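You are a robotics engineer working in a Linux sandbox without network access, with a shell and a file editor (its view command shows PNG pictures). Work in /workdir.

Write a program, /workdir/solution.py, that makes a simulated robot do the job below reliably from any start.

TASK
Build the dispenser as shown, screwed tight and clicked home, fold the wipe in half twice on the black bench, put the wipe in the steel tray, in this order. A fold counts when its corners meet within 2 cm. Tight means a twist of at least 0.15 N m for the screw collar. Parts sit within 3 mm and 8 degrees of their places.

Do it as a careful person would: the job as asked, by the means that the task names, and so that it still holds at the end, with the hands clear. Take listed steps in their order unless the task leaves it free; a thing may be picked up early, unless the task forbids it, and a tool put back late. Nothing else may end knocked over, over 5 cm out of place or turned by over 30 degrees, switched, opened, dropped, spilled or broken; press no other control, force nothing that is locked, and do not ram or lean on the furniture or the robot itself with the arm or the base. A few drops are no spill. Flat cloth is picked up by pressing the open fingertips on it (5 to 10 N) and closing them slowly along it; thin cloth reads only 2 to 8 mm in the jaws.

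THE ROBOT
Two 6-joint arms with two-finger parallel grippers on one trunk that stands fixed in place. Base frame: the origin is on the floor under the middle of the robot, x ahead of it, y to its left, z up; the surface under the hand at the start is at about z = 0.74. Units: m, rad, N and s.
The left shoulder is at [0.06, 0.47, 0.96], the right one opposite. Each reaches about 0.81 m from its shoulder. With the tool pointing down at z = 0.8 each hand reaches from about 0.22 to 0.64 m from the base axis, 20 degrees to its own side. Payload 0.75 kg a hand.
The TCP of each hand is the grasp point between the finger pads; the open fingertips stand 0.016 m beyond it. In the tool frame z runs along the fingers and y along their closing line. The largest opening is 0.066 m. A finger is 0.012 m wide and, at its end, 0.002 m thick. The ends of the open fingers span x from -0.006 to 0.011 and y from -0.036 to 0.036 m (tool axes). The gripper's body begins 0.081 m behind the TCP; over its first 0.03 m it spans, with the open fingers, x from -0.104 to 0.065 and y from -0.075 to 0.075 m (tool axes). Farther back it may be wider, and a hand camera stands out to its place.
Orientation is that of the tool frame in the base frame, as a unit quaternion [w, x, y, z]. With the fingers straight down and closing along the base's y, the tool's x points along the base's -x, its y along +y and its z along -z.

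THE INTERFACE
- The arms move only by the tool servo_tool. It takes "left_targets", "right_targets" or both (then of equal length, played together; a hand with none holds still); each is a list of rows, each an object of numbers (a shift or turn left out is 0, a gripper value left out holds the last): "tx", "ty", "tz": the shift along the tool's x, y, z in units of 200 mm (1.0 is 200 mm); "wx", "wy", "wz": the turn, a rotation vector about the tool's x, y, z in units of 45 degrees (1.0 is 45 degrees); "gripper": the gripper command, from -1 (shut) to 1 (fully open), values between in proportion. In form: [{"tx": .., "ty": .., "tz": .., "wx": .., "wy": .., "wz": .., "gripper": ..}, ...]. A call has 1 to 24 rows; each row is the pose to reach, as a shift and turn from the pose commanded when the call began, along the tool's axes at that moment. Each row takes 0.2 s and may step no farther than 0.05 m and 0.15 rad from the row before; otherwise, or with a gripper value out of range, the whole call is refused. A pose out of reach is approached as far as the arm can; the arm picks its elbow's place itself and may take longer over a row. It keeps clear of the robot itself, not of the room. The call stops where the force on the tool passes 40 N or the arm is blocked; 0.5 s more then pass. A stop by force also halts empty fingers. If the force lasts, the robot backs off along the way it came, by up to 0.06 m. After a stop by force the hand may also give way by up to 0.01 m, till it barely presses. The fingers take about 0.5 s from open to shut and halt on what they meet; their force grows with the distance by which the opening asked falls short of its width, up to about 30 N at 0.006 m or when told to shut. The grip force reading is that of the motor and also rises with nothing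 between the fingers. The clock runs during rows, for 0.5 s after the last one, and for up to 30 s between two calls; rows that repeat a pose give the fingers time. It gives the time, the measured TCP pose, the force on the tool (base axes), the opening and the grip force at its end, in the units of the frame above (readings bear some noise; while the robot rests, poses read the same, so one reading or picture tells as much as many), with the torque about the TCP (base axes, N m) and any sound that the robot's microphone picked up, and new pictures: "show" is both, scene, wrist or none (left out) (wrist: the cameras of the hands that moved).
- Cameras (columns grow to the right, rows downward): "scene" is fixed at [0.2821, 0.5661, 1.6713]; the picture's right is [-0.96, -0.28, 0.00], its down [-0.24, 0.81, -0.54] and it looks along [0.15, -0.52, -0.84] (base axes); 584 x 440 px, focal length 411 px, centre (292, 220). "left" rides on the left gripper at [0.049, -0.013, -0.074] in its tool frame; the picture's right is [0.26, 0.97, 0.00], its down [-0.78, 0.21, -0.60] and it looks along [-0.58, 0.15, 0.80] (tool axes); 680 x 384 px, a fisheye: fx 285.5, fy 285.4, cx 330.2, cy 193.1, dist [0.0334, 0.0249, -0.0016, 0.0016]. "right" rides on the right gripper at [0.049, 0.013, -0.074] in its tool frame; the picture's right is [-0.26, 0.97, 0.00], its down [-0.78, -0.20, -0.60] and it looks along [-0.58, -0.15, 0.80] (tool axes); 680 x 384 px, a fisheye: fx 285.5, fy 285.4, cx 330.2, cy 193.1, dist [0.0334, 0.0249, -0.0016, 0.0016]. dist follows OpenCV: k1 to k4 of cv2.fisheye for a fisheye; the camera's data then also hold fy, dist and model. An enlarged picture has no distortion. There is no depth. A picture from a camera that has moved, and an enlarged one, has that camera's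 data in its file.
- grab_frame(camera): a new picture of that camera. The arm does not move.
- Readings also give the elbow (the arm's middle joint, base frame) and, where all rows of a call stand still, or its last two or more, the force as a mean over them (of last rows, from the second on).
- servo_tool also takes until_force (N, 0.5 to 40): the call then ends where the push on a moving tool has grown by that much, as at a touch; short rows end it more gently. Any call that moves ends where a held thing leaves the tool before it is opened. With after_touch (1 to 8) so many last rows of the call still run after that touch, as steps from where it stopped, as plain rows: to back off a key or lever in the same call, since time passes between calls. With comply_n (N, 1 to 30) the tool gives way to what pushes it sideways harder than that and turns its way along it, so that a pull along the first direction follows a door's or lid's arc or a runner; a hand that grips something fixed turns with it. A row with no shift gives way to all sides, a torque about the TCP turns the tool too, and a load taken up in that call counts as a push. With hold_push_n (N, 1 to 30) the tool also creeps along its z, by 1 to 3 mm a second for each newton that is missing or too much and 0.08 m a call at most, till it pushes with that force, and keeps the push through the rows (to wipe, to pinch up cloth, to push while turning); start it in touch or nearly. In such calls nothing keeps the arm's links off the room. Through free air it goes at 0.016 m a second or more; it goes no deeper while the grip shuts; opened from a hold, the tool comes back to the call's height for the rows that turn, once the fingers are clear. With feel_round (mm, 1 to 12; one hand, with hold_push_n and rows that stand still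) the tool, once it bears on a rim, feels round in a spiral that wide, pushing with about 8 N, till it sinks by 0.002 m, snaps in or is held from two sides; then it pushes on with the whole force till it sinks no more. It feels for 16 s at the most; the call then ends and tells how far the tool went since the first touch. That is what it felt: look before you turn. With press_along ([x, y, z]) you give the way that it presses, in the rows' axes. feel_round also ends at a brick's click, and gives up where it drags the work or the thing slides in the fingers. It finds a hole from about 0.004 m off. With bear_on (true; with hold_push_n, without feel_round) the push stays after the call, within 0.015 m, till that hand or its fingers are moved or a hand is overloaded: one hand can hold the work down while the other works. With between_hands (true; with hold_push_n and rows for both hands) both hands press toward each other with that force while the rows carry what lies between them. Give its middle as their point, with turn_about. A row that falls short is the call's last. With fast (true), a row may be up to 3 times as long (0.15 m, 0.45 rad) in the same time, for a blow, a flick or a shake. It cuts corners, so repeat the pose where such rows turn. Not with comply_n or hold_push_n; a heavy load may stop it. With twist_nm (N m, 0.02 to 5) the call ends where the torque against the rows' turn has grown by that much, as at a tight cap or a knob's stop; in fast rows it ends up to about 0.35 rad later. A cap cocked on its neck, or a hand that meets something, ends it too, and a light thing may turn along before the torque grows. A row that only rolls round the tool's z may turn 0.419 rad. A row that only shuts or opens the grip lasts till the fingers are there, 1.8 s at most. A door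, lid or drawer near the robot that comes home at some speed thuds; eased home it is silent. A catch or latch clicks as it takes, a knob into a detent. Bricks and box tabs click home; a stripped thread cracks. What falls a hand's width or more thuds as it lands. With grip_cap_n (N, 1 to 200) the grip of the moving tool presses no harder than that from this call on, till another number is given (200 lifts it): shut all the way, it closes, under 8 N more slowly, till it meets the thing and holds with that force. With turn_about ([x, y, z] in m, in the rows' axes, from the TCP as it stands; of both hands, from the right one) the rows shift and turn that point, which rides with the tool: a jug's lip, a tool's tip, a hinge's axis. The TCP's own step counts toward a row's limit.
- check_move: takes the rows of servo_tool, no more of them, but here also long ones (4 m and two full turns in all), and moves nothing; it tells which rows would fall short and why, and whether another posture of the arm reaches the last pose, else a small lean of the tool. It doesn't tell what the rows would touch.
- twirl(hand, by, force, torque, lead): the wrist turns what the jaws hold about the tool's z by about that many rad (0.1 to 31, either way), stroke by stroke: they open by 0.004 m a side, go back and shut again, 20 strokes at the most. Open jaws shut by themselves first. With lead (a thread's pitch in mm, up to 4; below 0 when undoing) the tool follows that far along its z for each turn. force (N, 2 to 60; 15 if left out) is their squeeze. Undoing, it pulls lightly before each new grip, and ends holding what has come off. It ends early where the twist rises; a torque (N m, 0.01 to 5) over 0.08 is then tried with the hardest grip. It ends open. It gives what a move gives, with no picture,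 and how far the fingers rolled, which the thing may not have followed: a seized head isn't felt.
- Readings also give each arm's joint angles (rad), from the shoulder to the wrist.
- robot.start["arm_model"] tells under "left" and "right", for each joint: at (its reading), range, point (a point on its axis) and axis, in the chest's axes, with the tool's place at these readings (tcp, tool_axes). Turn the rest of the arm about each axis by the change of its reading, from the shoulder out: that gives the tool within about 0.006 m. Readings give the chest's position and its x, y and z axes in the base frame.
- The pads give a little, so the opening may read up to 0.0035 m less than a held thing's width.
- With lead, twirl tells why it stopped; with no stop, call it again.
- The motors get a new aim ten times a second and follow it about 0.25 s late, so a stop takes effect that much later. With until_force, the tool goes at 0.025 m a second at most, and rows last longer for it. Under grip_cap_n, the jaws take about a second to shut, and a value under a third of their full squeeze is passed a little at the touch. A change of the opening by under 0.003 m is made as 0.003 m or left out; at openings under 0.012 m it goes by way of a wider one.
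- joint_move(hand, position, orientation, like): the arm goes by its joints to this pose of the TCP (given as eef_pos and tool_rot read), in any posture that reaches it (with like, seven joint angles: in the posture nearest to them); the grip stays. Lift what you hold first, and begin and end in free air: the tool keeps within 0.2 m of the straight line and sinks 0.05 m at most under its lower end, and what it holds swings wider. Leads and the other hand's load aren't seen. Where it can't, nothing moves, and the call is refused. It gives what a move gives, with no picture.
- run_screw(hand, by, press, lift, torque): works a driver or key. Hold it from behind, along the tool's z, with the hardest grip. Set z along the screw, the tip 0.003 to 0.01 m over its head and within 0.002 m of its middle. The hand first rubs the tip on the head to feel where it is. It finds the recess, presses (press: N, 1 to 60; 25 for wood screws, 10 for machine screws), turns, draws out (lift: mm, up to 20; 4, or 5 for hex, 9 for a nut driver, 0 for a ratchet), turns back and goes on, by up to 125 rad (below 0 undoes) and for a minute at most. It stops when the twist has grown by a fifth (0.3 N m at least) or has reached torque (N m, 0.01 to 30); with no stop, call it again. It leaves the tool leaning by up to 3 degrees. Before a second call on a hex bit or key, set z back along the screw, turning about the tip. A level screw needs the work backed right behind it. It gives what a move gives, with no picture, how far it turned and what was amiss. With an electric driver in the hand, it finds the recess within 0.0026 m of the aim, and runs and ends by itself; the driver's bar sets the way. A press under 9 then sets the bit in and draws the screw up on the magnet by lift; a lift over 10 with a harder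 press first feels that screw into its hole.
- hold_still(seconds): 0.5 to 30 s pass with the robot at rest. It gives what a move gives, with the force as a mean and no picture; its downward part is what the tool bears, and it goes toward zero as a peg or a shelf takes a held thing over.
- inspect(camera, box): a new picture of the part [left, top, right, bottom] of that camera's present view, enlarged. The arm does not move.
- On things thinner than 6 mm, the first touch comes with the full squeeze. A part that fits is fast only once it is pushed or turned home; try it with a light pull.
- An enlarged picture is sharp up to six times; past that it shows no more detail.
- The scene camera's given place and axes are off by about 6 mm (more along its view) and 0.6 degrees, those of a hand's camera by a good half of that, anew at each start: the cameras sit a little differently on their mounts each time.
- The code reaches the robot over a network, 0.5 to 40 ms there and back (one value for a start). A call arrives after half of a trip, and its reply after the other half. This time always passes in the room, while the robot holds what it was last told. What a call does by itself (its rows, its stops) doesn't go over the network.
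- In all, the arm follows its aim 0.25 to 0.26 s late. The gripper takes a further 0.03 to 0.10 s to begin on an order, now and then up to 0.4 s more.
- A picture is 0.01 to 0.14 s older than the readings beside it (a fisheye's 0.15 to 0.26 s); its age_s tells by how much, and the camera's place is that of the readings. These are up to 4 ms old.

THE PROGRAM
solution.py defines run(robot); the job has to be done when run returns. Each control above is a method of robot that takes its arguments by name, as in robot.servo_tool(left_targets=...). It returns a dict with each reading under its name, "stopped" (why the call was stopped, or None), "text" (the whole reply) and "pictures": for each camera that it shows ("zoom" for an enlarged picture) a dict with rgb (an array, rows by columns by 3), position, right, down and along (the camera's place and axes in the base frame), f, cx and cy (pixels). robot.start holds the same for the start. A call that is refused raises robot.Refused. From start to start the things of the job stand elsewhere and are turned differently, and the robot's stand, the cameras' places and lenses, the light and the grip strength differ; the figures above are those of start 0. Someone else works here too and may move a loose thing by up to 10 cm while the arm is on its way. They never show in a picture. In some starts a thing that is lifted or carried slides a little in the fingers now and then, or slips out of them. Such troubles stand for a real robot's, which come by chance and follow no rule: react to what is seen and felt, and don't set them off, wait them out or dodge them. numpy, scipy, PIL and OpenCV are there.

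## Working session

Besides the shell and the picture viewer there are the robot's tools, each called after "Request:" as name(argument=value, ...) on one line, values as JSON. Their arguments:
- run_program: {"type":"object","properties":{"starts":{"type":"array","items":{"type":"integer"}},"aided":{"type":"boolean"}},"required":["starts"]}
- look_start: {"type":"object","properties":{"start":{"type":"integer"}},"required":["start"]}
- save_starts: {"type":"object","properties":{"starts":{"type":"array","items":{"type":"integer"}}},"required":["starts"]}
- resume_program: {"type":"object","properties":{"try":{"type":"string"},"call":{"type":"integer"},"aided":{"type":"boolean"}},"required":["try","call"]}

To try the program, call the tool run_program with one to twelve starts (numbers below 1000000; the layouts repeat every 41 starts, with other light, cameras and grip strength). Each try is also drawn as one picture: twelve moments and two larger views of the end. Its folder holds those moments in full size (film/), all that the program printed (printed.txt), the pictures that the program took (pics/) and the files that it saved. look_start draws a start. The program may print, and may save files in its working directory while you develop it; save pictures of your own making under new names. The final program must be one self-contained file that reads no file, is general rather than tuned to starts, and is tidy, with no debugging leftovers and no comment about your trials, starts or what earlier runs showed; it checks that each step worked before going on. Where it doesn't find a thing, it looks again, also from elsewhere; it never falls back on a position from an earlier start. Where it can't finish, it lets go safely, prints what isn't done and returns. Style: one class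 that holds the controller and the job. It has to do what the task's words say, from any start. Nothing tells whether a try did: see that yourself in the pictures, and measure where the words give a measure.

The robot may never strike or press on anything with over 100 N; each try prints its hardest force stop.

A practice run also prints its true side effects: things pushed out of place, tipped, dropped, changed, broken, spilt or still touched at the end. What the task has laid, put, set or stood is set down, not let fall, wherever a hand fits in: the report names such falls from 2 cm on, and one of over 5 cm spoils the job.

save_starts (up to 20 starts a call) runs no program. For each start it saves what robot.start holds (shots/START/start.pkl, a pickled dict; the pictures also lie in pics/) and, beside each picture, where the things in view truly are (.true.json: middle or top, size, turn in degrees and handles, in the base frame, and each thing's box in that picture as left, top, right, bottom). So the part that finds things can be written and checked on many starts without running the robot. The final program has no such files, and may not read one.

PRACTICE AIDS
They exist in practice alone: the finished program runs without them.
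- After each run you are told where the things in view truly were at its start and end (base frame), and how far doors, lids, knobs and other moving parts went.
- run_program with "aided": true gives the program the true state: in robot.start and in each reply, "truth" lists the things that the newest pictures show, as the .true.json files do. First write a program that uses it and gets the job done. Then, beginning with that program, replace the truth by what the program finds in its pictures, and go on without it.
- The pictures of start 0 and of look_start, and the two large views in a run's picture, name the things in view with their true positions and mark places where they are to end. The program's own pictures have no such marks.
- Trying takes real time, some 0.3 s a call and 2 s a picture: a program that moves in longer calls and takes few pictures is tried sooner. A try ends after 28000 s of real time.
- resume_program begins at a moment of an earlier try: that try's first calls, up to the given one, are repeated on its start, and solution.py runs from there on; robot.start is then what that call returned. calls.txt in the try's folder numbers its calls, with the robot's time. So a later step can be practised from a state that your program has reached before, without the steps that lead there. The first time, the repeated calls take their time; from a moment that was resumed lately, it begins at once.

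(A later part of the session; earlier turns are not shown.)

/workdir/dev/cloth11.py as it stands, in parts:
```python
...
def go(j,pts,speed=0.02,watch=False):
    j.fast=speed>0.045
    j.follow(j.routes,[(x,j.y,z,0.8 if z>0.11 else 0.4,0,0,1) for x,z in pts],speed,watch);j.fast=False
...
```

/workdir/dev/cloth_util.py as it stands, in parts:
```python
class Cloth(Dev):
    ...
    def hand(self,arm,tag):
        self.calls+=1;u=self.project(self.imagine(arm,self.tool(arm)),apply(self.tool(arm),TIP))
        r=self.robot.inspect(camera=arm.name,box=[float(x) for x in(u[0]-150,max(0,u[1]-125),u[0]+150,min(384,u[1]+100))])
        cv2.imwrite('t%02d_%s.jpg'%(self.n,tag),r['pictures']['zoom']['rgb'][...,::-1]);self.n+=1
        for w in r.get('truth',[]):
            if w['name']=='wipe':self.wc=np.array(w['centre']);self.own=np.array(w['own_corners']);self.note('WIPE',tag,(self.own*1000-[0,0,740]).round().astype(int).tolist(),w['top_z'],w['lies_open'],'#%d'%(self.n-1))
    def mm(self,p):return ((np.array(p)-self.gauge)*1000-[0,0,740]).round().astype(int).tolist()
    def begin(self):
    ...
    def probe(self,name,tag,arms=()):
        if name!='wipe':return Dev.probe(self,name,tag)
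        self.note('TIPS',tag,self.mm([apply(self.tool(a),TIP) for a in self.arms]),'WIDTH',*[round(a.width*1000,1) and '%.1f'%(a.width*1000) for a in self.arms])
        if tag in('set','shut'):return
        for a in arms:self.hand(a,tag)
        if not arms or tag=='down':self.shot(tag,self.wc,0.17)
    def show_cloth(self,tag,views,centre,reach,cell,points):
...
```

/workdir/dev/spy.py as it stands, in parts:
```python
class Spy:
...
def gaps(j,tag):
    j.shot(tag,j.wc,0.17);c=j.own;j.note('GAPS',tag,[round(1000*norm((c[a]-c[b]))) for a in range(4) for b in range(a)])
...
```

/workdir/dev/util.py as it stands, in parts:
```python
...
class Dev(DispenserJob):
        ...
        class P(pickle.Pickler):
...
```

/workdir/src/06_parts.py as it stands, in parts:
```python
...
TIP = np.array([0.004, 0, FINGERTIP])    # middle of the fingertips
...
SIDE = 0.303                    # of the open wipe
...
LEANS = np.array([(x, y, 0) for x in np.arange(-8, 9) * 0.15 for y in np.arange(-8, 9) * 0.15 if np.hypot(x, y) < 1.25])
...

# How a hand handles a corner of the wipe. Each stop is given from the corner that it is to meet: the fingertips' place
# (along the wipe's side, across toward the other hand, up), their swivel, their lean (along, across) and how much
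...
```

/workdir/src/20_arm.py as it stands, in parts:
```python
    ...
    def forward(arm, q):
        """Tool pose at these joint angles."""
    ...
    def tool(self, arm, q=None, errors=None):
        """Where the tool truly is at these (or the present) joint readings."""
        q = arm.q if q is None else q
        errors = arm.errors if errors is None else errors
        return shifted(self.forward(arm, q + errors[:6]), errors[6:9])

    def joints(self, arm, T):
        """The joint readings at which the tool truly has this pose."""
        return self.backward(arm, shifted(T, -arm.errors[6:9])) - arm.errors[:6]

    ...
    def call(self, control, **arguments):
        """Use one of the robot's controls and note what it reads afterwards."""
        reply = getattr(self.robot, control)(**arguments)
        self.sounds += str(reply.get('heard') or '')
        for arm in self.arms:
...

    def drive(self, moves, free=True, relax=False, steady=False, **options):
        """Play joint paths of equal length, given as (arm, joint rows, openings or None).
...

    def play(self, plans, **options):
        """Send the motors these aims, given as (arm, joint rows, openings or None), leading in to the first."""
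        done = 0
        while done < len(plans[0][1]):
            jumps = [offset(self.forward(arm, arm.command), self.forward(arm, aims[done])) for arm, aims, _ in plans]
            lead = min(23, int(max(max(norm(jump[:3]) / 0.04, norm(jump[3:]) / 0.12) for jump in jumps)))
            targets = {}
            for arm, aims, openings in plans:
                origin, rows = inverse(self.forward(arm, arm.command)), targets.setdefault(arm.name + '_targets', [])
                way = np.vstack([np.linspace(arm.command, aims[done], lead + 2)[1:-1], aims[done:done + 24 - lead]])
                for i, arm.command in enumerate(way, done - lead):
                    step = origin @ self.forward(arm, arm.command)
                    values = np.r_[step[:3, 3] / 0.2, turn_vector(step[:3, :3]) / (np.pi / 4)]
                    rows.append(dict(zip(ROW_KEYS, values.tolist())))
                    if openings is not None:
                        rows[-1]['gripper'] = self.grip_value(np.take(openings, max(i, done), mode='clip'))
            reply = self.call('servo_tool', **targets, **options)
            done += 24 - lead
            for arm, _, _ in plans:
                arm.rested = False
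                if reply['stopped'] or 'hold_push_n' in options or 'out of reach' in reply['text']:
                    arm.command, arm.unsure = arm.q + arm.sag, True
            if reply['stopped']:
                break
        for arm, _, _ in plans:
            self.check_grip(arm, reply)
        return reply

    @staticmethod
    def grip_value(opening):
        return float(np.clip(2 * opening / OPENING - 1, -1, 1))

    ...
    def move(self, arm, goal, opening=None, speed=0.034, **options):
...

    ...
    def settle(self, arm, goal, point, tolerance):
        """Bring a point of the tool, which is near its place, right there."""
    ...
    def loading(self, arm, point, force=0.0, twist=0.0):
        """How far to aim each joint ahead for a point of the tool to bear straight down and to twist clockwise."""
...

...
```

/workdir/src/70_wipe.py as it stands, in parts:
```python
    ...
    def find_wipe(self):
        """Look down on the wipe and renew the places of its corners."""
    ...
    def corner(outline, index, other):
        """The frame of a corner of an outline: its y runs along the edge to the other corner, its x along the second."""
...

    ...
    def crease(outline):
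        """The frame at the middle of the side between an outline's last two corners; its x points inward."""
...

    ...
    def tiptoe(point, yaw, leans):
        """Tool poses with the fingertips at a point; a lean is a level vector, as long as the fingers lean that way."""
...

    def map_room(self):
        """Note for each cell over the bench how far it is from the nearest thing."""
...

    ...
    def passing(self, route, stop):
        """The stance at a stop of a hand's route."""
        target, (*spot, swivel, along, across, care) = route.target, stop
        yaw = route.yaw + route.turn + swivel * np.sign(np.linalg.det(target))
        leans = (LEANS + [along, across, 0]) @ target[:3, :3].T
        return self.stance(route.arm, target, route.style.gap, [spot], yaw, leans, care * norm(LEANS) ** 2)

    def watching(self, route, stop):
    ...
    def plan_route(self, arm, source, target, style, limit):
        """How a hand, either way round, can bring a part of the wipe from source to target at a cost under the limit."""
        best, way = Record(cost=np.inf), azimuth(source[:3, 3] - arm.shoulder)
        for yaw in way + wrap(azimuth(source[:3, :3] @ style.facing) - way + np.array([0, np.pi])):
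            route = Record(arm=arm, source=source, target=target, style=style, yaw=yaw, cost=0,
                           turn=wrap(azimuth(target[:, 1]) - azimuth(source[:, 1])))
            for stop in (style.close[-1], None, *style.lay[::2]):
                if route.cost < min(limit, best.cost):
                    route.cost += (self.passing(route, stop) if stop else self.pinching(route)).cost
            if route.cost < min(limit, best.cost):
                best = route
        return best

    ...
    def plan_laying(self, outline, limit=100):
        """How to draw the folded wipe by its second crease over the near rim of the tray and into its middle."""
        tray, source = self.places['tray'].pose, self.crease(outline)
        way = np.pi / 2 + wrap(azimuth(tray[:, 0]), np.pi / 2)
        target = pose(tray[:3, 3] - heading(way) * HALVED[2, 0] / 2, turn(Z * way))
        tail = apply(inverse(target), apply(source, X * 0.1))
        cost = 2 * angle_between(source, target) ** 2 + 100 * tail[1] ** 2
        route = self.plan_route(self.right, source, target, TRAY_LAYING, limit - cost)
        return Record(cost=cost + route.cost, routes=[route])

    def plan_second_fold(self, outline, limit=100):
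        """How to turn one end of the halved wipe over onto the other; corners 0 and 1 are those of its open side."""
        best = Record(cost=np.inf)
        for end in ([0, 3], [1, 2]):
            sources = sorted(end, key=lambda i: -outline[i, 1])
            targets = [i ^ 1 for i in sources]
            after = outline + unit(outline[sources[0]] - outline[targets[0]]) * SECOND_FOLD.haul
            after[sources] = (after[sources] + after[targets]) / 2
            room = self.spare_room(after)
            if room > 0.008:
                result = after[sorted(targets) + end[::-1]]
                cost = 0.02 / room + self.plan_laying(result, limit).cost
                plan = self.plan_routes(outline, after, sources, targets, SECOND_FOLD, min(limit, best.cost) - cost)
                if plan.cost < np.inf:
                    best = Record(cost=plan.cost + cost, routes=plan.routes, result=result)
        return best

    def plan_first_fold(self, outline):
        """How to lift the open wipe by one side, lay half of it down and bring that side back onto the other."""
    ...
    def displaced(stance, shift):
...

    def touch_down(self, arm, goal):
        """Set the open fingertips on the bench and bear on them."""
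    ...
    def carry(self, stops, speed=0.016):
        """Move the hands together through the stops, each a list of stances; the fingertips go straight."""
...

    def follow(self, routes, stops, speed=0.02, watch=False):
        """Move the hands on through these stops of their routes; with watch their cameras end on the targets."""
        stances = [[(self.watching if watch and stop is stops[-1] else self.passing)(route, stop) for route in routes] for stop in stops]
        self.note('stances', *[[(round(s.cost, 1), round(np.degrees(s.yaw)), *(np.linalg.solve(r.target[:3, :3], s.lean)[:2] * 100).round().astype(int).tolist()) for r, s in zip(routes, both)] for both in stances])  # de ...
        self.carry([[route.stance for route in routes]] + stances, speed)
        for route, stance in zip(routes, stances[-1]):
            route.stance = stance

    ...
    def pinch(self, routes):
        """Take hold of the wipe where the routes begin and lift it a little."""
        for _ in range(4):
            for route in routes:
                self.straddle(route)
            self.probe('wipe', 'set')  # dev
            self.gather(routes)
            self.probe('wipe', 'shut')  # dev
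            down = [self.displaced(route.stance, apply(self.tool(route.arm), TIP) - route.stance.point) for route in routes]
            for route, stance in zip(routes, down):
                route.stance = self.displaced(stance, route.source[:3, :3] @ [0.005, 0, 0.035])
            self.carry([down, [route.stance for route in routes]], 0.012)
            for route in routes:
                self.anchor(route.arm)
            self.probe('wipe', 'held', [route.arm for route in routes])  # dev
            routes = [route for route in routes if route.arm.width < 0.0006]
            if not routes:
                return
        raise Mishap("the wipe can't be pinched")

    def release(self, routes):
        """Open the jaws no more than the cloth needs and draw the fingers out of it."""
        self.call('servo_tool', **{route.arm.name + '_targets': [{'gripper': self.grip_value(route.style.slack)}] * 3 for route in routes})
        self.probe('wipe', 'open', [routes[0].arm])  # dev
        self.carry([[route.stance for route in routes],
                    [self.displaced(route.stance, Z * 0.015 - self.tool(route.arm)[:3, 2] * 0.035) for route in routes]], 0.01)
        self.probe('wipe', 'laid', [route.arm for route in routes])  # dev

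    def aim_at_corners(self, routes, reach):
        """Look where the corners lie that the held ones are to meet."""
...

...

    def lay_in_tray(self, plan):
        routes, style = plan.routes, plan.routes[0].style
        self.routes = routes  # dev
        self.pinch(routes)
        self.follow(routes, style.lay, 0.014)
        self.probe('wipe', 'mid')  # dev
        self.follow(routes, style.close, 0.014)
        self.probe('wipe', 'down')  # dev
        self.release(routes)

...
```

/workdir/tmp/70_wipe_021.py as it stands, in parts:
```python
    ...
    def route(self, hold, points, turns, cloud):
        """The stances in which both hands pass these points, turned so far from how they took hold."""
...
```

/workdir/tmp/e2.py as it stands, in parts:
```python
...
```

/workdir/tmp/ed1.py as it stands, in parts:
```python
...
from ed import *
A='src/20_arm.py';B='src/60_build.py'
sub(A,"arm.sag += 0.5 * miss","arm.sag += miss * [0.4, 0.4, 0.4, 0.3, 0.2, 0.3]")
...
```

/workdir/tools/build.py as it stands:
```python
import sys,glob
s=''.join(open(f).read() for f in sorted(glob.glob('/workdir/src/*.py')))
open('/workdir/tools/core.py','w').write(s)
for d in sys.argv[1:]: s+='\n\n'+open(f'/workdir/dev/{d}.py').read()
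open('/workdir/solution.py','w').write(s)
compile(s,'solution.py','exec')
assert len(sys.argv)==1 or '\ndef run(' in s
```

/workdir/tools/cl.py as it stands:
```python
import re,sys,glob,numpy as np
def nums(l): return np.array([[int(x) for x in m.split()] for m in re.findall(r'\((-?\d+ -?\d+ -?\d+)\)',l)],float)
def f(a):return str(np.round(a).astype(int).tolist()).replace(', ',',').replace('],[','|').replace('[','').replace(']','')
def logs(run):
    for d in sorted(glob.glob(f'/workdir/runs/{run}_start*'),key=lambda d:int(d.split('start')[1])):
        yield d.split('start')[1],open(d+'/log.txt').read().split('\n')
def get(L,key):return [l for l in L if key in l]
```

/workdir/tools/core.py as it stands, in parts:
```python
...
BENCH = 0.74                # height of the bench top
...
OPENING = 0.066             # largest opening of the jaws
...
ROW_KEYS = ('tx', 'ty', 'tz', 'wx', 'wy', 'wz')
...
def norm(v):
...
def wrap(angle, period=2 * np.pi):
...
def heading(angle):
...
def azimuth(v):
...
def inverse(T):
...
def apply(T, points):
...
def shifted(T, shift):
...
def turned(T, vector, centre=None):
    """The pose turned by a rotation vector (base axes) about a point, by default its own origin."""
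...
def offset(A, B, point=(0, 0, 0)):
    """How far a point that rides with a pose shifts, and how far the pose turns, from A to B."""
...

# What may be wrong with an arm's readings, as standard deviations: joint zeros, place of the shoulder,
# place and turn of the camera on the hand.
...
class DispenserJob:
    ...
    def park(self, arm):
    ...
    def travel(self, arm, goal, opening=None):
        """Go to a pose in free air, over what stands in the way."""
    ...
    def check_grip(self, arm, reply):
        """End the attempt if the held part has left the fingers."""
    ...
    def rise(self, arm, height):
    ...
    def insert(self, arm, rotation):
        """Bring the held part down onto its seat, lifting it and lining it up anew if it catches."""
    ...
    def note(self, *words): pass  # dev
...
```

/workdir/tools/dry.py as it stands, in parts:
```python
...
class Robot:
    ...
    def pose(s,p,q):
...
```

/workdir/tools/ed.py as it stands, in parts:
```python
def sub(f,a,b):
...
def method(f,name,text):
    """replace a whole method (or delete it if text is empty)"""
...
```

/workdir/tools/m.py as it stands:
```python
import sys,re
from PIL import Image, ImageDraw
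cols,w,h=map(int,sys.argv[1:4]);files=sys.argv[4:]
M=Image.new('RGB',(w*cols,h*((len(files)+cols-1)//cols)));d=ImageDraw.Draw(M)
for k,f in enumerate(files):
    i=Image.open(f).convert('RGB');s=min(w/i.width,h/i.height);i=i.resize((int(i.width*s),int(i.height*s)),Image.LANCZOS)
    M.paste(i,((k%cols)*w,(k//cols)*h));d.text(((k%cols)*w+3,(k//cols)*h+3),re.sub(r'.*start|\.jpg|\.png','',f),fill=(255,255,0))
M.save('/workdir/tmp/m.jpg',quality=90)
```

```bash
cd /workdir && python tmp/e2.py 028 027; python tools/m.py 4 480 360 runs/028_start7/t39_fold2.jpg runs/028_start7/t40_held.jpg runs/028_start7/t41_mid.jpg runs/028_start7/t45_tray.jpg runs/028_start18/t43_fold2.jpg runs/028_start18/t44_held.jpg runs/028_start18/t45_mid.jpg runs/028_start18/t49_tray.jpg runs/028_start10/t43_fold2.jpg runs/028_start10/t44_held.jpg runs/028_start10/t45_mid.jpg runs/028_start10/t49_tray.jpg
```

```text
028 0 half [314, 153, 322, 132] ON 165 M (180, 186) corners [(184, 39, 1), (139, 52, 26), (101, 18, 13), (172, 48, 1)]
028 3 half [296, 140, 318, 153] ON 171 M (175, 154) corners [(125, 28, 2), (156, 29, 1), (143, 9, 9), (133, 25, 1)]
028 5 half [304, 142, 319, 143] ON 169 M (159, 181) corners [(124, 19, 3), (165, 81, 8), (144, 55, 7), (129, 24, 1)]
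028 18 half [301, 149, 319, 151] ON 157 M (155, 162) corners [(150, 11, 2), (147, 9, 5), (141, 8, 6), (150, 25, 1)]
028 7 half [301, 143, 317, 145] ON 162 M (159, 163) corners [(154, 16, 6), (141, 22, 14), (133, 14, 17), (150, 28, 1)]
028 10 half [302, 150, 322, 149] ON 160 M (159, 161) corners [(139, 8, 1), (146, 16, 10), (140, 12, 15), (141, 20, 1)]
028 4 half [298, 142, 322, 152] ON 193 M (127, 224) corners [(183, 92, 2), (122, 16, 13), (131, -14, 1), (191, 95, 1)]
028 15 half [296, 137, 317, 150] ON 155 M (173, 140) corners [(140, 23, 1), (164, 12, 5), (142, -14, 15), (138, 16, 1)]
028 2 half [301, 145, 316, 143] ON 155 M (161, 153) corners [(148, 2, 6), (134, 8, 8), (123, 5, 20), (149, 14, 1)]
027 0 half [299, 140, 315, 153] ON 149 M (153, 141) corners [(149, 4, 1), (126, 24, 12), (119, 52, 15), (146, -16, 1)]
027 3 half [309, 147, 318, 145] ON 157 M (151, 174) corners [(145, 26, 1), (149, 22, 7), (132, 27, 28), (139, 24, 1)]
027 5 half [302, 150, 319, 147] ON 164 M (144, 166) corners [(147, 19, 2), (123, 26, 32), (86, 15, 20), (148, 18, 1)]
027 9 half [293, 116, 310, 153] ON 153 M (168, 150) corners [(138, 18, 13), (143, 25, 11), (114, 24, 37), (139, -2, 1)]
027 18 half [303, 150, 317, 144] ON 164 M (142, 172) corners [(142, 30, 5), (105, 31, 39), (79, 24, 36), (149, 29, 1)]
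027 7 half [301, 152, 316, 145] ON 162 M (154, 166) corners [(153, 22, 2), (123, 34, 36), (114, 12, 27), (162, 23, 1)]
027 8 half [295, 138, 315, 141] ON 163 M (170, 154) corners [(163, 23, 2), (70, 109, 13), (108, 20, 28), (168, 13, 1)]
027 10 half [309, 146, 319, 145] ON 158 M (163, 163) corners [(152, 19, 2), (139, 18, 21), (104, 38, 10), (147, 19, 1)]
027 4 half [303, 144, 318, 146] ON 157 M (149, 158) corners [(142, 8, 15), (126, 29, 33), (124, 34, 21), (147, 21, 1)]
027 15 half [296, 137, 316, 151] ON 170 M (153, 176) corners [(150, 38, 5), (129, 49, 31), (115, 65, 31), (148, 29, 1)]
027 2 half [305, 151, 319, 142] ON 159 M (149, 173) corners [(150, 24, 2), (129, 20, 20), (124, 24, 23), (148, 30, 1)]
```

View /workdir/tmp/m.jpg

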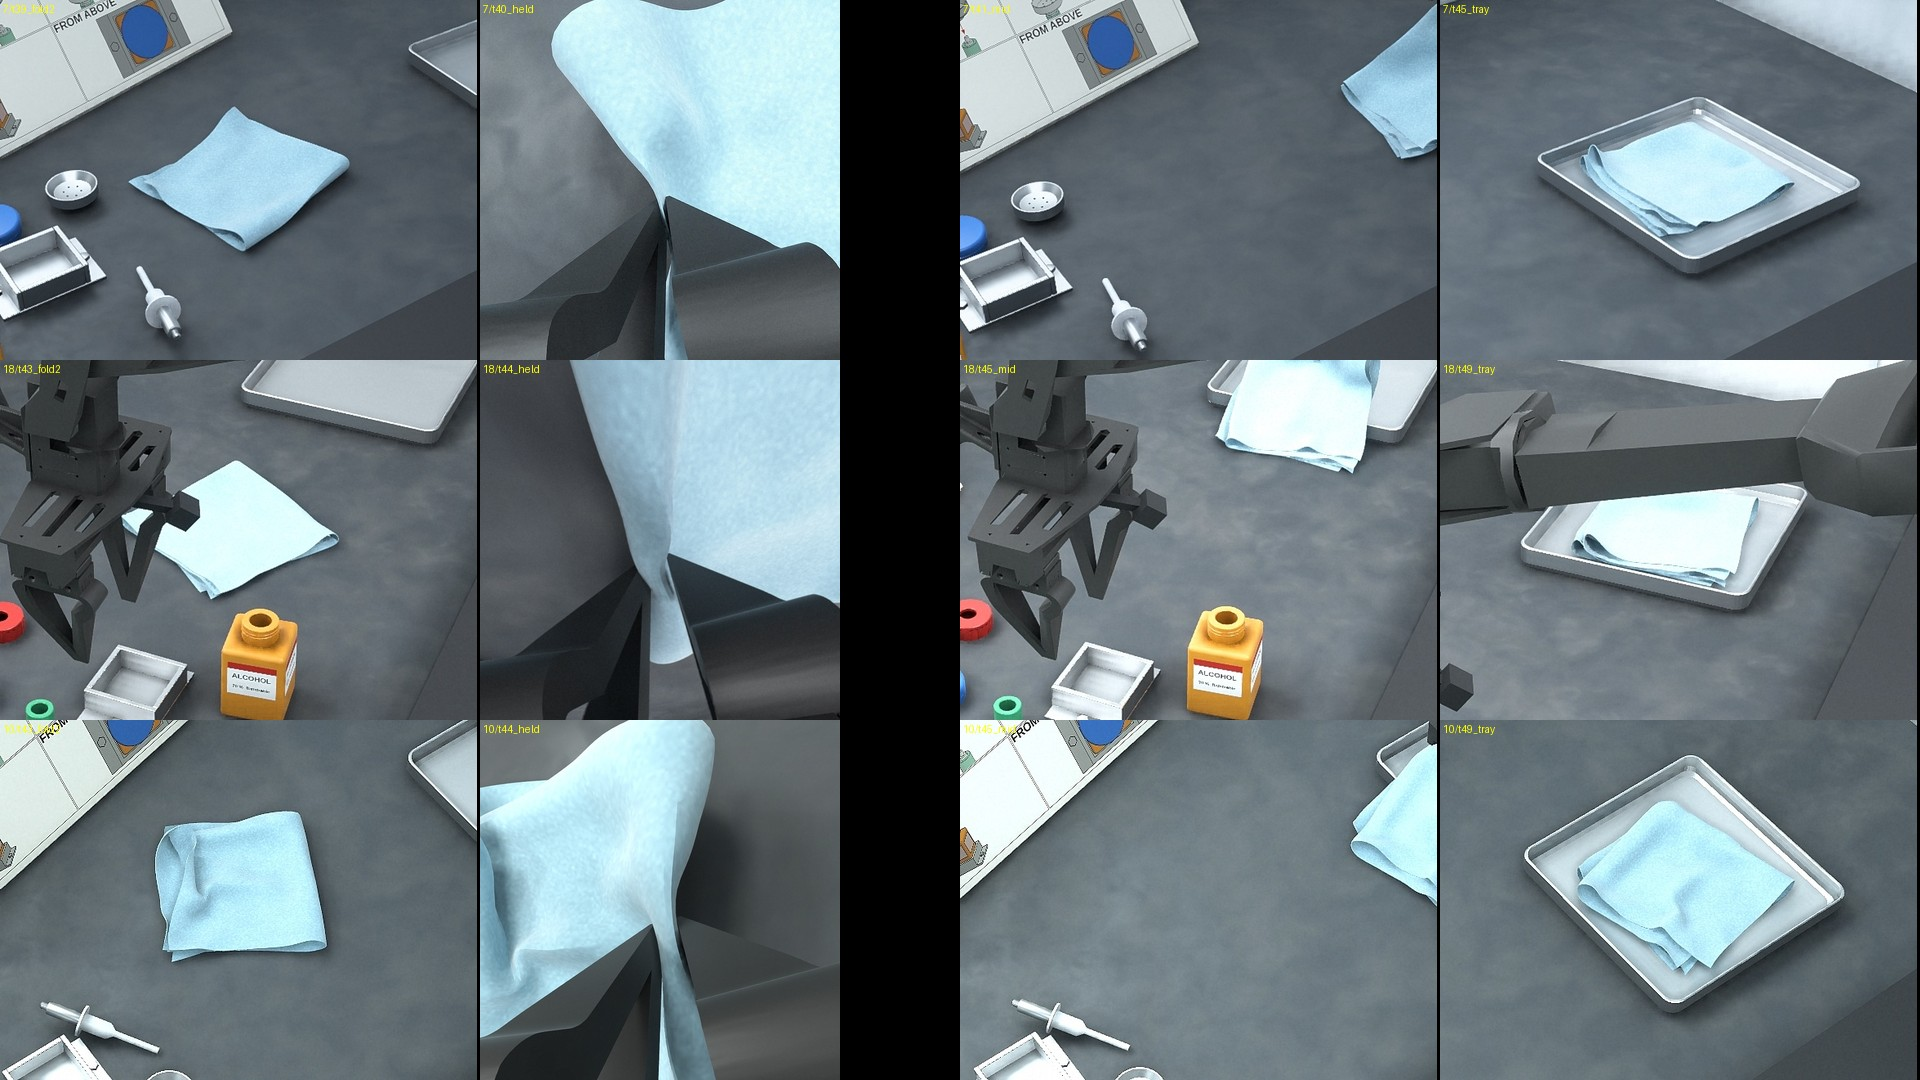

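```bash
cd /workdir && for s in 18 7 10 2; do echo "== $s"; grep " AT \|SEEN" runs/028_start$s/log.txt | grep -v "open\|iron0\|iron1\|crease\| mid" | cut -d' ' -f3- | cut -c1-130; done
```

```text
== 18
AT 1 set l tip (11 10 2) corners (1 0 1) w 52.1
AT 1 set r tip (11 11 3) corners (0 0 1) w 51.8
AT 1 held l tip (18 15 32) corners (12 8 37) w 1.7
AT 1 held r tip (14 18 33) corners (7 9 29) w 1.7
SEEN left vision [-12.    9.9] truth [-9.2  8.6  1. ]
SEEN right vision [-21.9  -9.9] truth [-22.6  -7.6   1. ]
SEEN left vision [1.4 0.7] truth [ 5.  -0.6  1. ]
SEEN right vision [-4.2  0. ] truth [-4.2  1.6  1. ]
AT 1 down l tip (11 19 14) corners (4 10 16) (5 -1 1) w 1.7
AT 1 down r tip (14 15 20) corners (11 12 6) (-3 2 1) w 1.7
AT 1 laid l tip (5 17 63) corners (-2 5 2) (5 -1 1) w 19.5
AT 1 laid r tip (13 13 63) corners (4 3 2) (-3 2 1) w 19.8
AT 1 iron2 l tip (-10 -7 49) corners (-35 0 2) (-20 -7 1) w 0.0
AT 1 iron2 r tip (-8 -9 50) corners (-1 10 1) (1 8 1) w 0.0
AT 2 set l tip (8 11 4) corners (4 1 1) (2 3 1) w 65.7
AT 2 set r tip (12 10 7) corners w 65.7
AT 2 held l tip (18 14 34) corners (12 6 32) (12 6 31) w 1.7
AT 2 held r tip (25 21 43) corners w 2.0
SEEN left vision [ -4.8 -31.9] truth [  1.1 -32.7   2. ] [ -7.3 -18.2   1. ]
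SEEN right vision [-22.  34.] truth
SEEN left vision [-0.1  0.9] truth [5.1 0.3 2. ] [-2.5 15.4  1. ]
SEEN right vision [ 3.  -0.5] truth
AT 2 down l tip (28 15 25) corners (-2 1 2) (33 13 33) (34 13 32) (-7 15 1) w 1.3
AT 2 down r tip (47 25 21) corners w 2.0
AT 2 laid l tip (16 3 64) corners (-2 1 4) (2 1 10) (11 2 9) (-7 16 1) w 24.4
AT 2 laid r tip (66 7 56) corners w 24.1
AT 2 iron2 l tip (-10 0 53) corners (-9 5 2) (-6 4 5) (0 3 6) (-13 19 1) w 0.0
AT 2 iron2 r tip (-8 -1 49) corners w 0.0
AT 3 set r tip (9 0 5) corners w 45.9
AT 3 held r tip (34 3 33) corners w 8.3
AT 3 down r tip (21 -3 16) corners w 8.6
AT 3 laid r tip (20 0 64) corners w 20.5
== 7
AT 1 set l tip (11 10 2) corners (0 0 1) w 52.1
AT 1 set r tip (11 10 -1) corners (1 1 1) w 52.1
AT 1 held l tip (21 19 34) corners (12 11 35) w 1.9
AT 1 held r tip (14 17 32) corners (5 8 32) w 2.3
SEEN left vision [-9.2 -2.5] truth [-7.  -2.8  1. ]
SEEN right vision [-16.3   2.8] truth [-18.3   4.6   1. ]
SEEN left vision [-0.  0.] truth [2.9 0.6 1. ]
SEEN right vision [-1.4  0. ] truth [-2.   1.9  1. ]
AT 1 down l tip (13 18 19) corners (4 8 20) (3 1 1) w 1.9
AT 1 down r tip (14 15 22) corners (3 8 22) (-1 1 1) w 1.5
AT 1 laid l tip (6 16 61) corners (-6 4 4) (3 1 1) w 20.1
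AT 1 laid r tip (15 13 67) corners (-3 7 1) (-1 1 1) w 19.8
AT 2 set l tip (9 10 5) corners (6 2 1) (0 4 1) w 65.7
AT 2 set r tip (14 9 4) corners w 65.4
AT 2 held l tip (19 13 34) corners (14 11 31) (10 6 30) w 1.9
AT 2 held r tip (22 19 38) corners w 2.3
SEEN left vision [-24.5  -0.4] truth [-12.7  -0.7   4. ] [-16.5   8.6   1. ]
SEEN right vision [-13.4   2.9] truth
SEEN left vision [6.5 1.8] truth [11.1  1.2  4. ] [8.1 9.8 1. ]
SEEN right vision [4.2 1.3] truth
AT 2 down l tip (27 13 22) corners (2 -4 6) (31 12 25) (33 10 30) (2 6 1) w 1.5
AT 2 down r tip (43 21 19) corners w 2.3
AT 2 laid l tip (17 -4 57) corners (2 -6 6) (14 3 17) (22 1 17) (2 6 1) w 23.6
AT 2 laid r tip (53 9 60) corners w 24.3
AT 2 iron2 l tip (-11 -1 53) corners (-79 32 17) w 0.0
AT 2 iron2 r tip (-7 1 49) corners w 0.0
AT 3 set r tip (7 0 5) corners w 46.0
AT 3 held r tip (32 -5 32) corners w 2.3
AT 3 down r tip (20 -2 17) corners w 2.3
AT 3 laid r tip (19 2 63) corners w 20.1
== 10
AT 1 set l tip (11 10 2) corners (1 0 1) w 51.8
AT 1 set r tip (9 11 -2) corners (1 0 1) w 51.8
AT 1 held l tip (16 17 33) corners (9 9 35) w 1.7
AT 1 held r tip (12 24 29) corners (4 17 31) w 1.9
SEEN left vision [-6.4 17. ] truth [-4.5 17.5  1. ]
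SEEN right vision [ -4.2 -17. ] truth [ -6.6 -15.    1. ]
SEEN left vision [-0.   0.7] truth [1.9 0.5 1. ]
SEEN right vision [0.  0.7] truth [-1.7  1.2  1. ]
AT 1 down l tip (10 19 13) corners (3 12 15) (3 1 1) w 1.4
AT 1 down r tip (14 15 20) corners (10 13 12) (-2 1 1) w 1.7
AT 1 laid l tip (8 16 65) corners (0 9 6) (3 1 1) w 19.4
AT 1 laid r tip (14 15 65) corners (4 5 2) (-2 1 1) w 19.7
AT 1 iron2 l tip (-9 -8 48) corners (-15 10 2) (-5 2 1) w 0.0
AT 1 iron2 r tip (-7 -7 47) corners (0 -1 1) (-3 0 1) w 0.0
AT 2 set l tip (10 8 5) corners (1 4 1) (2 0 1) w 66.0
AT 2 set r tip (12 11 2) corners w 65.8
AT 2 held l tip (16 11 33) corners (10 7 29) (9 6 29) w 1.9
AT 2 held r tip (23 22 37) corners w 2.2
SEEN left vision [-9.4 -7.2] truth [-3.8 -7.1  1. ] [-11.1   1.6   1. ]
SEEN right vision [-24.6   5.5] truth
SEEN left vision [ 2.5 -0.5] truth [ 5.6 -0.2  1. ] [-1.7  8.6  1. ]
SEEN right vision [ 4.4 -1.1] truth
AT 2 down l tip (29 13 23) corners (-3 -1 2) (34 13 26) (34 13 28) (-8 9 1) w 1.9
AT 2 down r tip (47 24 18) corners w 2.2
AT 2 laid l tip (16 -2 61) corners (-2 -1 1) (17 12 31) (32 7 27) (-8 9 1) w 23.8
AT 2 laid r tip (66 8 56) corners w 24.2
AT 2 iron2 l tip (-10 -1 51) corners (-38 24 1) (-47 30 10) (-40 27 15) (-43 34 1) w 0.0
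AT 2 iron2 r tip (-6 2 46) corners w 0.0
AT 3 set r tip (7 2 3) corners w 45.4
AT 3 held r tip (29 7 32) corners w 7.7
AT 3 down r tip (21 -3 16) corners w 7.9
AT 3 laid r tip (27 0 66) corners w 19.9
== 2
AT 1 set l tip (11 10 2) corners (-1 1 1) w 52.1
AT 1 set r tip (12 9 -1) corners (0 -1 1) w 51.9
AT 1 held l tip (20 17 32) corners (9 8 31) w 2.1
AT 1 held r tip (18 21 30) corners (10 10 32) w 1.8
SEEN left vision None truth [-21.1   7.9   1. ]
SEEN right vision [-30.4  -5.7] truth [-28.9  -5.5   1. ]
SEEN left vision [-1.4  0.7] truth [-0.   1.1  1. ]
SEEN right vision [0.7 1.4] truth [1.5 1.3 1. ]
AT 1 down l tip (13 17 20) corners (3 9 19) (1 1 1) w 2.1
AT 1 down r tip (14 17 23) corners (8 7 24) (1 1 1) w 1.6
AT 1 laid l tip (5 16 63) corners (-4 6 1) (1 1 1) w 20.1
AT 1 laid r tip (15 14 67) corners (4 2 2) (1 0 1) w 19.6
AT 2 set l tip (10 10 4) corners (3 4 2) (0 2 1) w 65.7
AT 2 set r tip (14 9 3) corners w 65.3
AT 2 held l tip (18 13 30) corners (14 9 35) (10 5 27) w 2.1
AT 2 held r tip (28 19 38) corners w 2.0
SEEN left vision [-13.6   0.6] truth [-8.4 -2.6  1. ] [-12.   4.   1.]
SEEN right vision [-16.4   4.1] truth
SEEN left vision [4.3 1.8] truth [ 5.2 -0.7  1. ] [1.6 5.8 1. ]
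SEEN right vision [3.3 2.9] truth
AT 2 down l tip (29 14 21) corners (-1 -9 6) (28 9 27) (38 9 28) (-4 2 1) w 2.0
AT 2 down r tip (45 22 21) corners w 2.0
AT 2 laid l tip (18 -3 58) corners (-1 -9 7) (12 1 9) (28 -2 17) (-4 2 1) w 24.0
AT 2 laid r tip (61 6 57) corners w 24.0
AT 2 iron2 l tip (-9 0 50) corners (-50 16 6) (-35 20 8) (-23 15 20) (-49 28 1) w 0.0
AT 2 iron2 r tip (-5 -1 42) corners w 0.0
AT 3 set r tip (6 0 2) corners w 46.1
AT 3 held r tip (30 -4 28) corners w 4.2
AT 3 down r tip (20 -1 14) corners w 3.9
AT 3 laid r tip (20 1 61) corners w 19.9
```

```bash
cd /workdir && cat > tmp/p30.py <<'EOF'
import sys,re;sys.path.insert(0,'tools')
from ed import *
method('src/20_arm.py','play','''
    def play(self, plans, **options):
        """Send the motors these aims, given as (arm, joint rows, openings or None); steps that are too long are split."""
        arms, aims, done = [arm for arm, _, _ in plans], np.stack([aims for _, aims, _ in plans], axis=1), 0
        while done < len(aims):
            origins, rows = [inverse(self.forward(arm, arm.command)) for arm in arms], np.zeros((len(arms), 6))
            targets = {arm.name + '_targets': [] for arm in arms}
            for _ in range(24):
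                commands, before = np.array([arm.command for arm in arms]), rows
                for share in 0.5 ** np.arange(12):
                    between = commands + share * (aims[done] - commands)
                    rows = np.array([offset(pose(), origin @ self.forward(arm, q)) for arm, origin, q in zip(arms, origins, between)])
                    if np.all(norm((rows - before).reshape(-1, 2, 3)) < (0.0495, 0.148)):
                        break
                for (arm, _, openings), arm.command, row in zip(plans, between, rows / np.repeat([0.2, np.pi / 4], 3)):
                    grip = {} if openings is None else {'gripper': self.grip_value(np.take(openings, done, mode='clip'))}
                    targets[arm.name + '_targets'].append(dict(zip(ROW_KEYS, row.tolist()), **grip))
                done += share == 1
                if done == len(aims):
                    break
            reply = self.call('servo_tool', **targets, **options)
            for arm in arms:
                arm.rested = False
                if reply['stopped'] or 'out of reach' in reply['text']:
                    arm.command, arm.unsure = arm.q + arm.sag, True
            if reply['stopped']:
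                break
        for arm in arms:
            self.check_grip(arm, reply)
        return reply
''')
s=open('src/06_parts.py').read()
a=s.index('# How a hand handles a corner');b=s.index('# What may be wrong')
s=s[:a]+'''# How a hand handles a part of the wipe. Each leg of its way has stops, a speed and how far round its target it then looks.
# A stop is given from that target: the fingertips' place (along the wipe's side, across toward the other hand, up), their
# swivel, their lean (along, across) and how much that lean matters.
FIRST_FOLD = Record(
    gap=SIDE / 2, facing=(1, 1, 0), opening=0.052, bite=(0.011, 0.011, 0), slide=(0.011, 0.011, 0), lean=(0, 0, 0), care=2,
    slack=0.02, drift=0.016,
    legs=[([(-0.038, 0.015, 0.325, 0.8, 0, 0, 1)], 0.02, 0), ([(0.152, 0.015, 0.125, 0.8, 0, 0, 1)], 0.044, 0),
          ([(0.12, 0.015, 0.1, 0.6, 0, 0, 1), (0.078, 0.015, 0.066, 0.4, 0, 0, 1)], 0.02, 0.045),
          ([(0.042, 0.016, 0.046, 0.1, 0, 0, 1), (0.013, 0.014, 0.02, 0, 0, 0, 2)], 0.012, 0)])
SECOND_FOLD = Record(
    gap=0.0725, facing=(1, 1, 0), opening=OPENING, bite=(0.01, 0.01, 0), slide=(0.012, 0.012, 0), lean=(0.6, 0.6, 0), care=3,
    haul=0.09, slack=0.024, drift=-0.012,
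    legs=[([(0.28, 0.016, 0.045, 0, 0, 0.6, 2)], 0.02, 0),
          ([(0.215, 0.016, 0.08, 0.15, 0, 0.7, 2), (0.152, 0.016, 0.085, 0.35, 0.2, 0.7, 2)], 0.02, 0.06),
          ([(0.098, 0.016, 0.07, 0.55, 0.4, 0.7, 1)], 0.02, 0.03),
          ([(0.062, 0.016, 0.042, 0.65, 0.55, 0.6, 1), (0.037, 0.016, 0.02, 0.7, 0.6, 0.6, 3)], 0.012, 0)])
TRAY_LAYING = Record(
    gap=np.inf, facing=(0, 1, 0), opening=0.046, bite=(0.005, 0, 0), slide=(0.023, 0, 0), lean=(0, 0, 0), care=2,
    slack=0.02, drift=0,
    legs=[([(0.21, 0, 0.05, 0, 0, 0, 1)], 0.014, 0),
          ([(0.13, 0, 0.05, 0, 0, 0, 1), (0.06, 0, 0.03, 0, 0, 0, 1), (0.016, 0, 0.014, 0, 0, 0, 2)], 0.014, 0)])


'''+s[b:]
open('src/06_parts.py','w').write(s)
F='src/70_wipe.py'
sub(F,'''        return self.stance(route.arm, target, route.style.gap, [spot], yaw, leans, care * norm(LEANS) ** 2)
''','''        stance = self.stance(route.arm, target, route.style.gap, [spot], yaw, leans, care * norm(LEANS) ** 2)
        return self.displaced(stance, target[:3, 0] * route.style.drift * (stance.lean @ target[:3, 0]))
''')
sub(F,"for stop in (style.close[-1], None, *style.lay[::2]):","ends = [stops[-1] for stops, _, _ in style.legs]\n            for stop in (ends[-1], None, *ends[:-1][:2]):")
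sub(F,"cost = 0.02 / room + self.plan_laying(result, limit).cost","cost = 0.02 / room + self.plan_laying(result + self.crease(result)[:3, 0] * 0.025, limit).cost")
method(F,'lay_in_tray','')
method(F,'fold','''
    def bring(self, plan):
        """Pinch the wipe, follow the planned routes and let go."""
        routes = plan.routes
        self.routes = routes  # dev
        self.pinch(routes)
        for stops, speed, reach in routes[0].style.legs:
            self.follow(routes, stops, speed, reach > 0)
            self.probe('wipe', 'leg')  # dev
            if reach:
                self.aim_at_corners(routes, reach)
        for stance in (route.stance for route in routes):
            self.settle(stance.arm, self.tiptoe(stance.point, stance.yaw, stance.lean), TIP, 0.002)
        self.probe('wipe', 'down')  # dev
        self.release(routes)

    def plan_smoothing(self, corner, across):
        """The best stance of either hand for walking along a side of the folded wipe to a corner."""
        spots, options = [(x, across, 0) for x in (0.13, 0.02)], []
        for arm in self.arms:
            way = azimuth(corner[:3, 3] - arm.shoulder)
            for yaw in way + wrap(azimuth(corner[:, 1]) - way + np.array([0, np.pi])):
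                leans = np.outer(np.arange(-20, 21) * 0.05, heading(yaw))
                options.append(self.stance(arm, corner, np.inf, spots, yaw, leans, norm(leans) ** 2, 0.058))
        return min(options, key=lambda option: option.cost)

    def smooth(self, corner, across, roll=0.06):
        """Walk the fingertips from the crease to a corner: the rear one pins the wipe while the other strokes ahead."""
        stance, ahead = self.plan_smoothing(corner, across), -corner[:3, 0]
        arm, openings = stance.arm, np.linspace(0.013, 0.058, 9)
        start = self.tiptoe(stance.point, stance.yaw, stance.lean)
        self.note('smooth', arm.name, stance.cost, stance.lean)  # dev
        self.travel(arm, shifted(start, Z * 0.04), openings[0])
        self.touch_down(arm, shifted(start, Z * 0.003))
        rear = stance.point - ahead * openings[0] / 2
        for step in range(5):
            way = 1 - 2 * (step % 2)
            pin = rear + ahead * (step // 2 * np.ptp(openings) + step % 2 * openings[-1])
            pin[2] = BENCH + offset(start, self.tool(arm), TIP)[2] - abs(self.tool(arm)[2, 1]) * arm.width / 2 - 0.001
            widths = np.pad(openings[::way], 1, 'edge')
            path = [self.joints(arm, turned(shifted(start, pin - stance.point + ahead * way * width / 2), np.cross(ahead, Z) * way * roll, pin))
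                    for width in widths]
            self.drive([(arm, path + self.loading(arm, TIP, 3), widths)], free=False)
            T = self.tool(arm)  # dev
            self.note('walk', step, *sorted([apply(inverse(corner) @ T, TIP + Y * s * arm.width / 2) for s in (1, -1)], key=lambda p: -p[0]), arm.force)  # dev
        self.rise(arm, 0.04)
''')
sub(F,"def follow(self, routes, stops, speed=0.02, watch=False):","def follow(self, routes, stops, speed, watch):")
sub(F,"        self.probe('wipe', 'open', [routes[0].arm])  # dev\n","")
sub(F,"self.probe('wipe', 'laid', [route.arm for route in routes])","self.probe('wipe', 'laid', [routes[0].arm])")
sub(F,"self.probe('wipe', 'held', [route.arm for route in routes])","self.probe('wipe', 'held')")
sub(F,"return Record(cost=cost + route.cost, routes=[route])","return Record(cost=cost + route.cost, routes=[route], result=apply(target @ inverse(source), outline))")
EOF
python tmp/p30.py
cat > dev/cloth12.py <<'EOF'
LIST=[0,3,5,9,18,7,8,10,16,4,15,2]
def stack(j,tag):
    gaps(j,tag);c=j.own+j.gauge
    if not hasattr(j,'order'):return
    C=j.corner(j.wipe,0,1);P=apply(inverse(C),c[j.order]);j.note('STACK',tag,*[str(tuple(int(round(v)) for v in p*1000)) for p in np.vstack([P[0],P[1:]-P[0]])],'max',round(1000*norm(P[:,None]-P).max()))
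def poise(j,r,line):
    return min([[j.stance(r.arm,r.target,r.style.gap+0.004,[p],r.stance.yaw+yaw,LEANS,norm(LEANS-r.stance.lean*0.5)**2+0.2*yaw**2,0) for p in line] for yaw in np.arange(-4,5)*0.4],key=lambda S:sum(s.cost for s in S))
def iron(j,routes,line,h):
    line=np.array(line);SS=[poise(j,r,line) for r in routes];S=[s[0] for s in SS];zs=[]
    if max(s.cost for S_ in SS for s in S_)>250:return
    for r in routes:j.move(r.arm,shifted(j.tool(r.arm),Z*0.02),0.001)
    j.drive([(s.arm,j.line(s.arm,j.tiptoe(s.point+Z*0.05,s.yaw,s.lean),rows=20),None) for s in S])
    for s in S:
        G=j.tiptoe(s.point+Z*0.002,s.yaw,s.lean);j.touch_down(s.arm,G);zs.append(offset(G,j.tool(s.arm),TIP)[2]+0.002)
    def at(i,u,h):
        p=np.array([np.interp(u,np.linspace(0,1,len(line)),c) for c in np.array([np.r_[s.point,s.lean] for s in SS[i]]).T])
        return Record(arm=S[i].arm,yaw=S[i].yaw,point=p[:3]+Z*(zs[i]+h),lean=p[3:])
    U=[0,0]
    for i,u in ((0,0.25),(1,0.5),(0,0.5),(0,0.8),(1,0.8),(0,1),(1,1)):
        j.carry([[at(i,U[i],0)],[at(i,U[i],h)],[at(i,u,h)]]+[[at(i,u,-0.002)]]*(u<1),0.012);U[i]=u
    j.carry([[at(i,1,z) for i in (0,1)] for z in (h,0.05)],0.02)
def both(j,tag,roll):
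    for i in (1,0):
        C=j.corner(j.wipe,i,1-i);s=j.plan_smoothing(C,0.025)
        if s.cost>250:j.note('NOSMOOTH',i,s.cost);continue
        other=j.arms[s.arm is j.left]
        if abs(j.tool(other)[1,3])<0.45:j.park(other)
        j.smooth(C,0.025,roll)
    j.hand(s.arm,tag);stack(j,tag)
def main(j,robot):
    L,R=j.arms;j.robot=Spy(robot,j);j.begin();k=LIST.index(j.layout);j.map_room()
    j.phase=1;p=j.plan_first_fold(j.wipe);j.note('PLAN',p.cost,j.mm(p.result))
    a,b=[int(np.argmin(norm(j.own-r.source[:3,3]))) for r in p.routes];order=[(2*a-b)%4,a,b,(2*b-a)%4]
    j.bring(p);j.wipe=p.result
    j.phase=2;j.find_wipe();gaps(j,'fold1');j.note('OUTLINE',j.mm(j.wipe))
    p=j.plan_second_fold(j.wipe,1500);j.note('PLAN',p.cost)
    j.order=order if min(norm(j.own[b]-r.source[:3,3]) for r in p.routes)<0.1 else order[::-1]
    j.bring(p);j.wipe=p.result;roll=(0.06,0.11)[k%2]
    if k%4<2:iron(j,p.routes,[(0.1,0.035,0),(0.04,0.028,0),(-0.01,0,0)],0.004)
    j.phase=3;j.find_wipe();j.park(R);stack(j,'fold2');j.note('OUTLINE',j.mm(j.wipe))
    if k%4>1:
        Cr=j.crease(j.wipe);j.wipe[:2]=j.wipe[[3,2]]+Cr[:3,0]*0.15
    both(j,'smooth1',roll)
    j.find_wipe();j.note('OUTLINE',j.mm(j.wipe))
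    p=j.plan_laying(j.wipe,300);j.note('PLAN',p.cost);j.bring(p);j.wipe=p.result;stack(j,'tray')
    both(j,'smooth2',roll)
    j.park(R);stack(j,'end')
EOF
sed -i "s/if not arms or tag=='down':self.shot/if not arms:self.shot/" dev/cloth_util.py
export OMP_NUM_THREADS=1 OPENBLAS_NUM_THREADS=1; python tools/build.py cache util cloth_util spy cloth12 && time python tools/dry.py 0; grep -v "settle\|touch\|WIPE\|TIPS\| AT " tmp/dry/log.txt | cut -c1-170 | tail -70
```

```text
in run
    try:main(j,robot)
        ~~~~^^^^^^^^^
  File "/workdir/solution.py", line 2059, in main
    j.bring(p);j.wipe=p.result
    ^^^^^^^
AttributeError: 'Cloth' object has no attribute 'bring'

1 0s anchor [-1.8  9.9  6.3  3.5  1.  -0.4]
3 4s anchor [-2.  10.3  1.7 -1.4  3.6 -1.5]
4 6s GAUGE [ 1.9  2.  -0. ]
4 6s PLAN 10.7045 ((525 125 0) (311 -89 0) (413 -192 0) (628 23 0))
4 6s Traceback (most recent call last):
  File "/workdir/solution.py", line 1991, in run
    try:main(j,robot)
        ~~~~^^^^^^^^^
  File "/workdir/solution.py", line 2059, in main
    j.bring(p);j.wipe=p.result
    ^^^^^^^
AttributeError: 'Cloth' object has no attribute 'bring'
Traceback (most recent call last):
  File "/workdir/tmp/p30.py", line 35, in <module>
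    a=s.index('# How a hand handles a corner');b=s.index('# What may be wrong')
                                                 ~~~~~~~^^^^^^^^^^^^^^^^^^^^^^^
ValueError: substring not found

real	0m27.083s
user	0m26.594s
sys	0m0.280s
```

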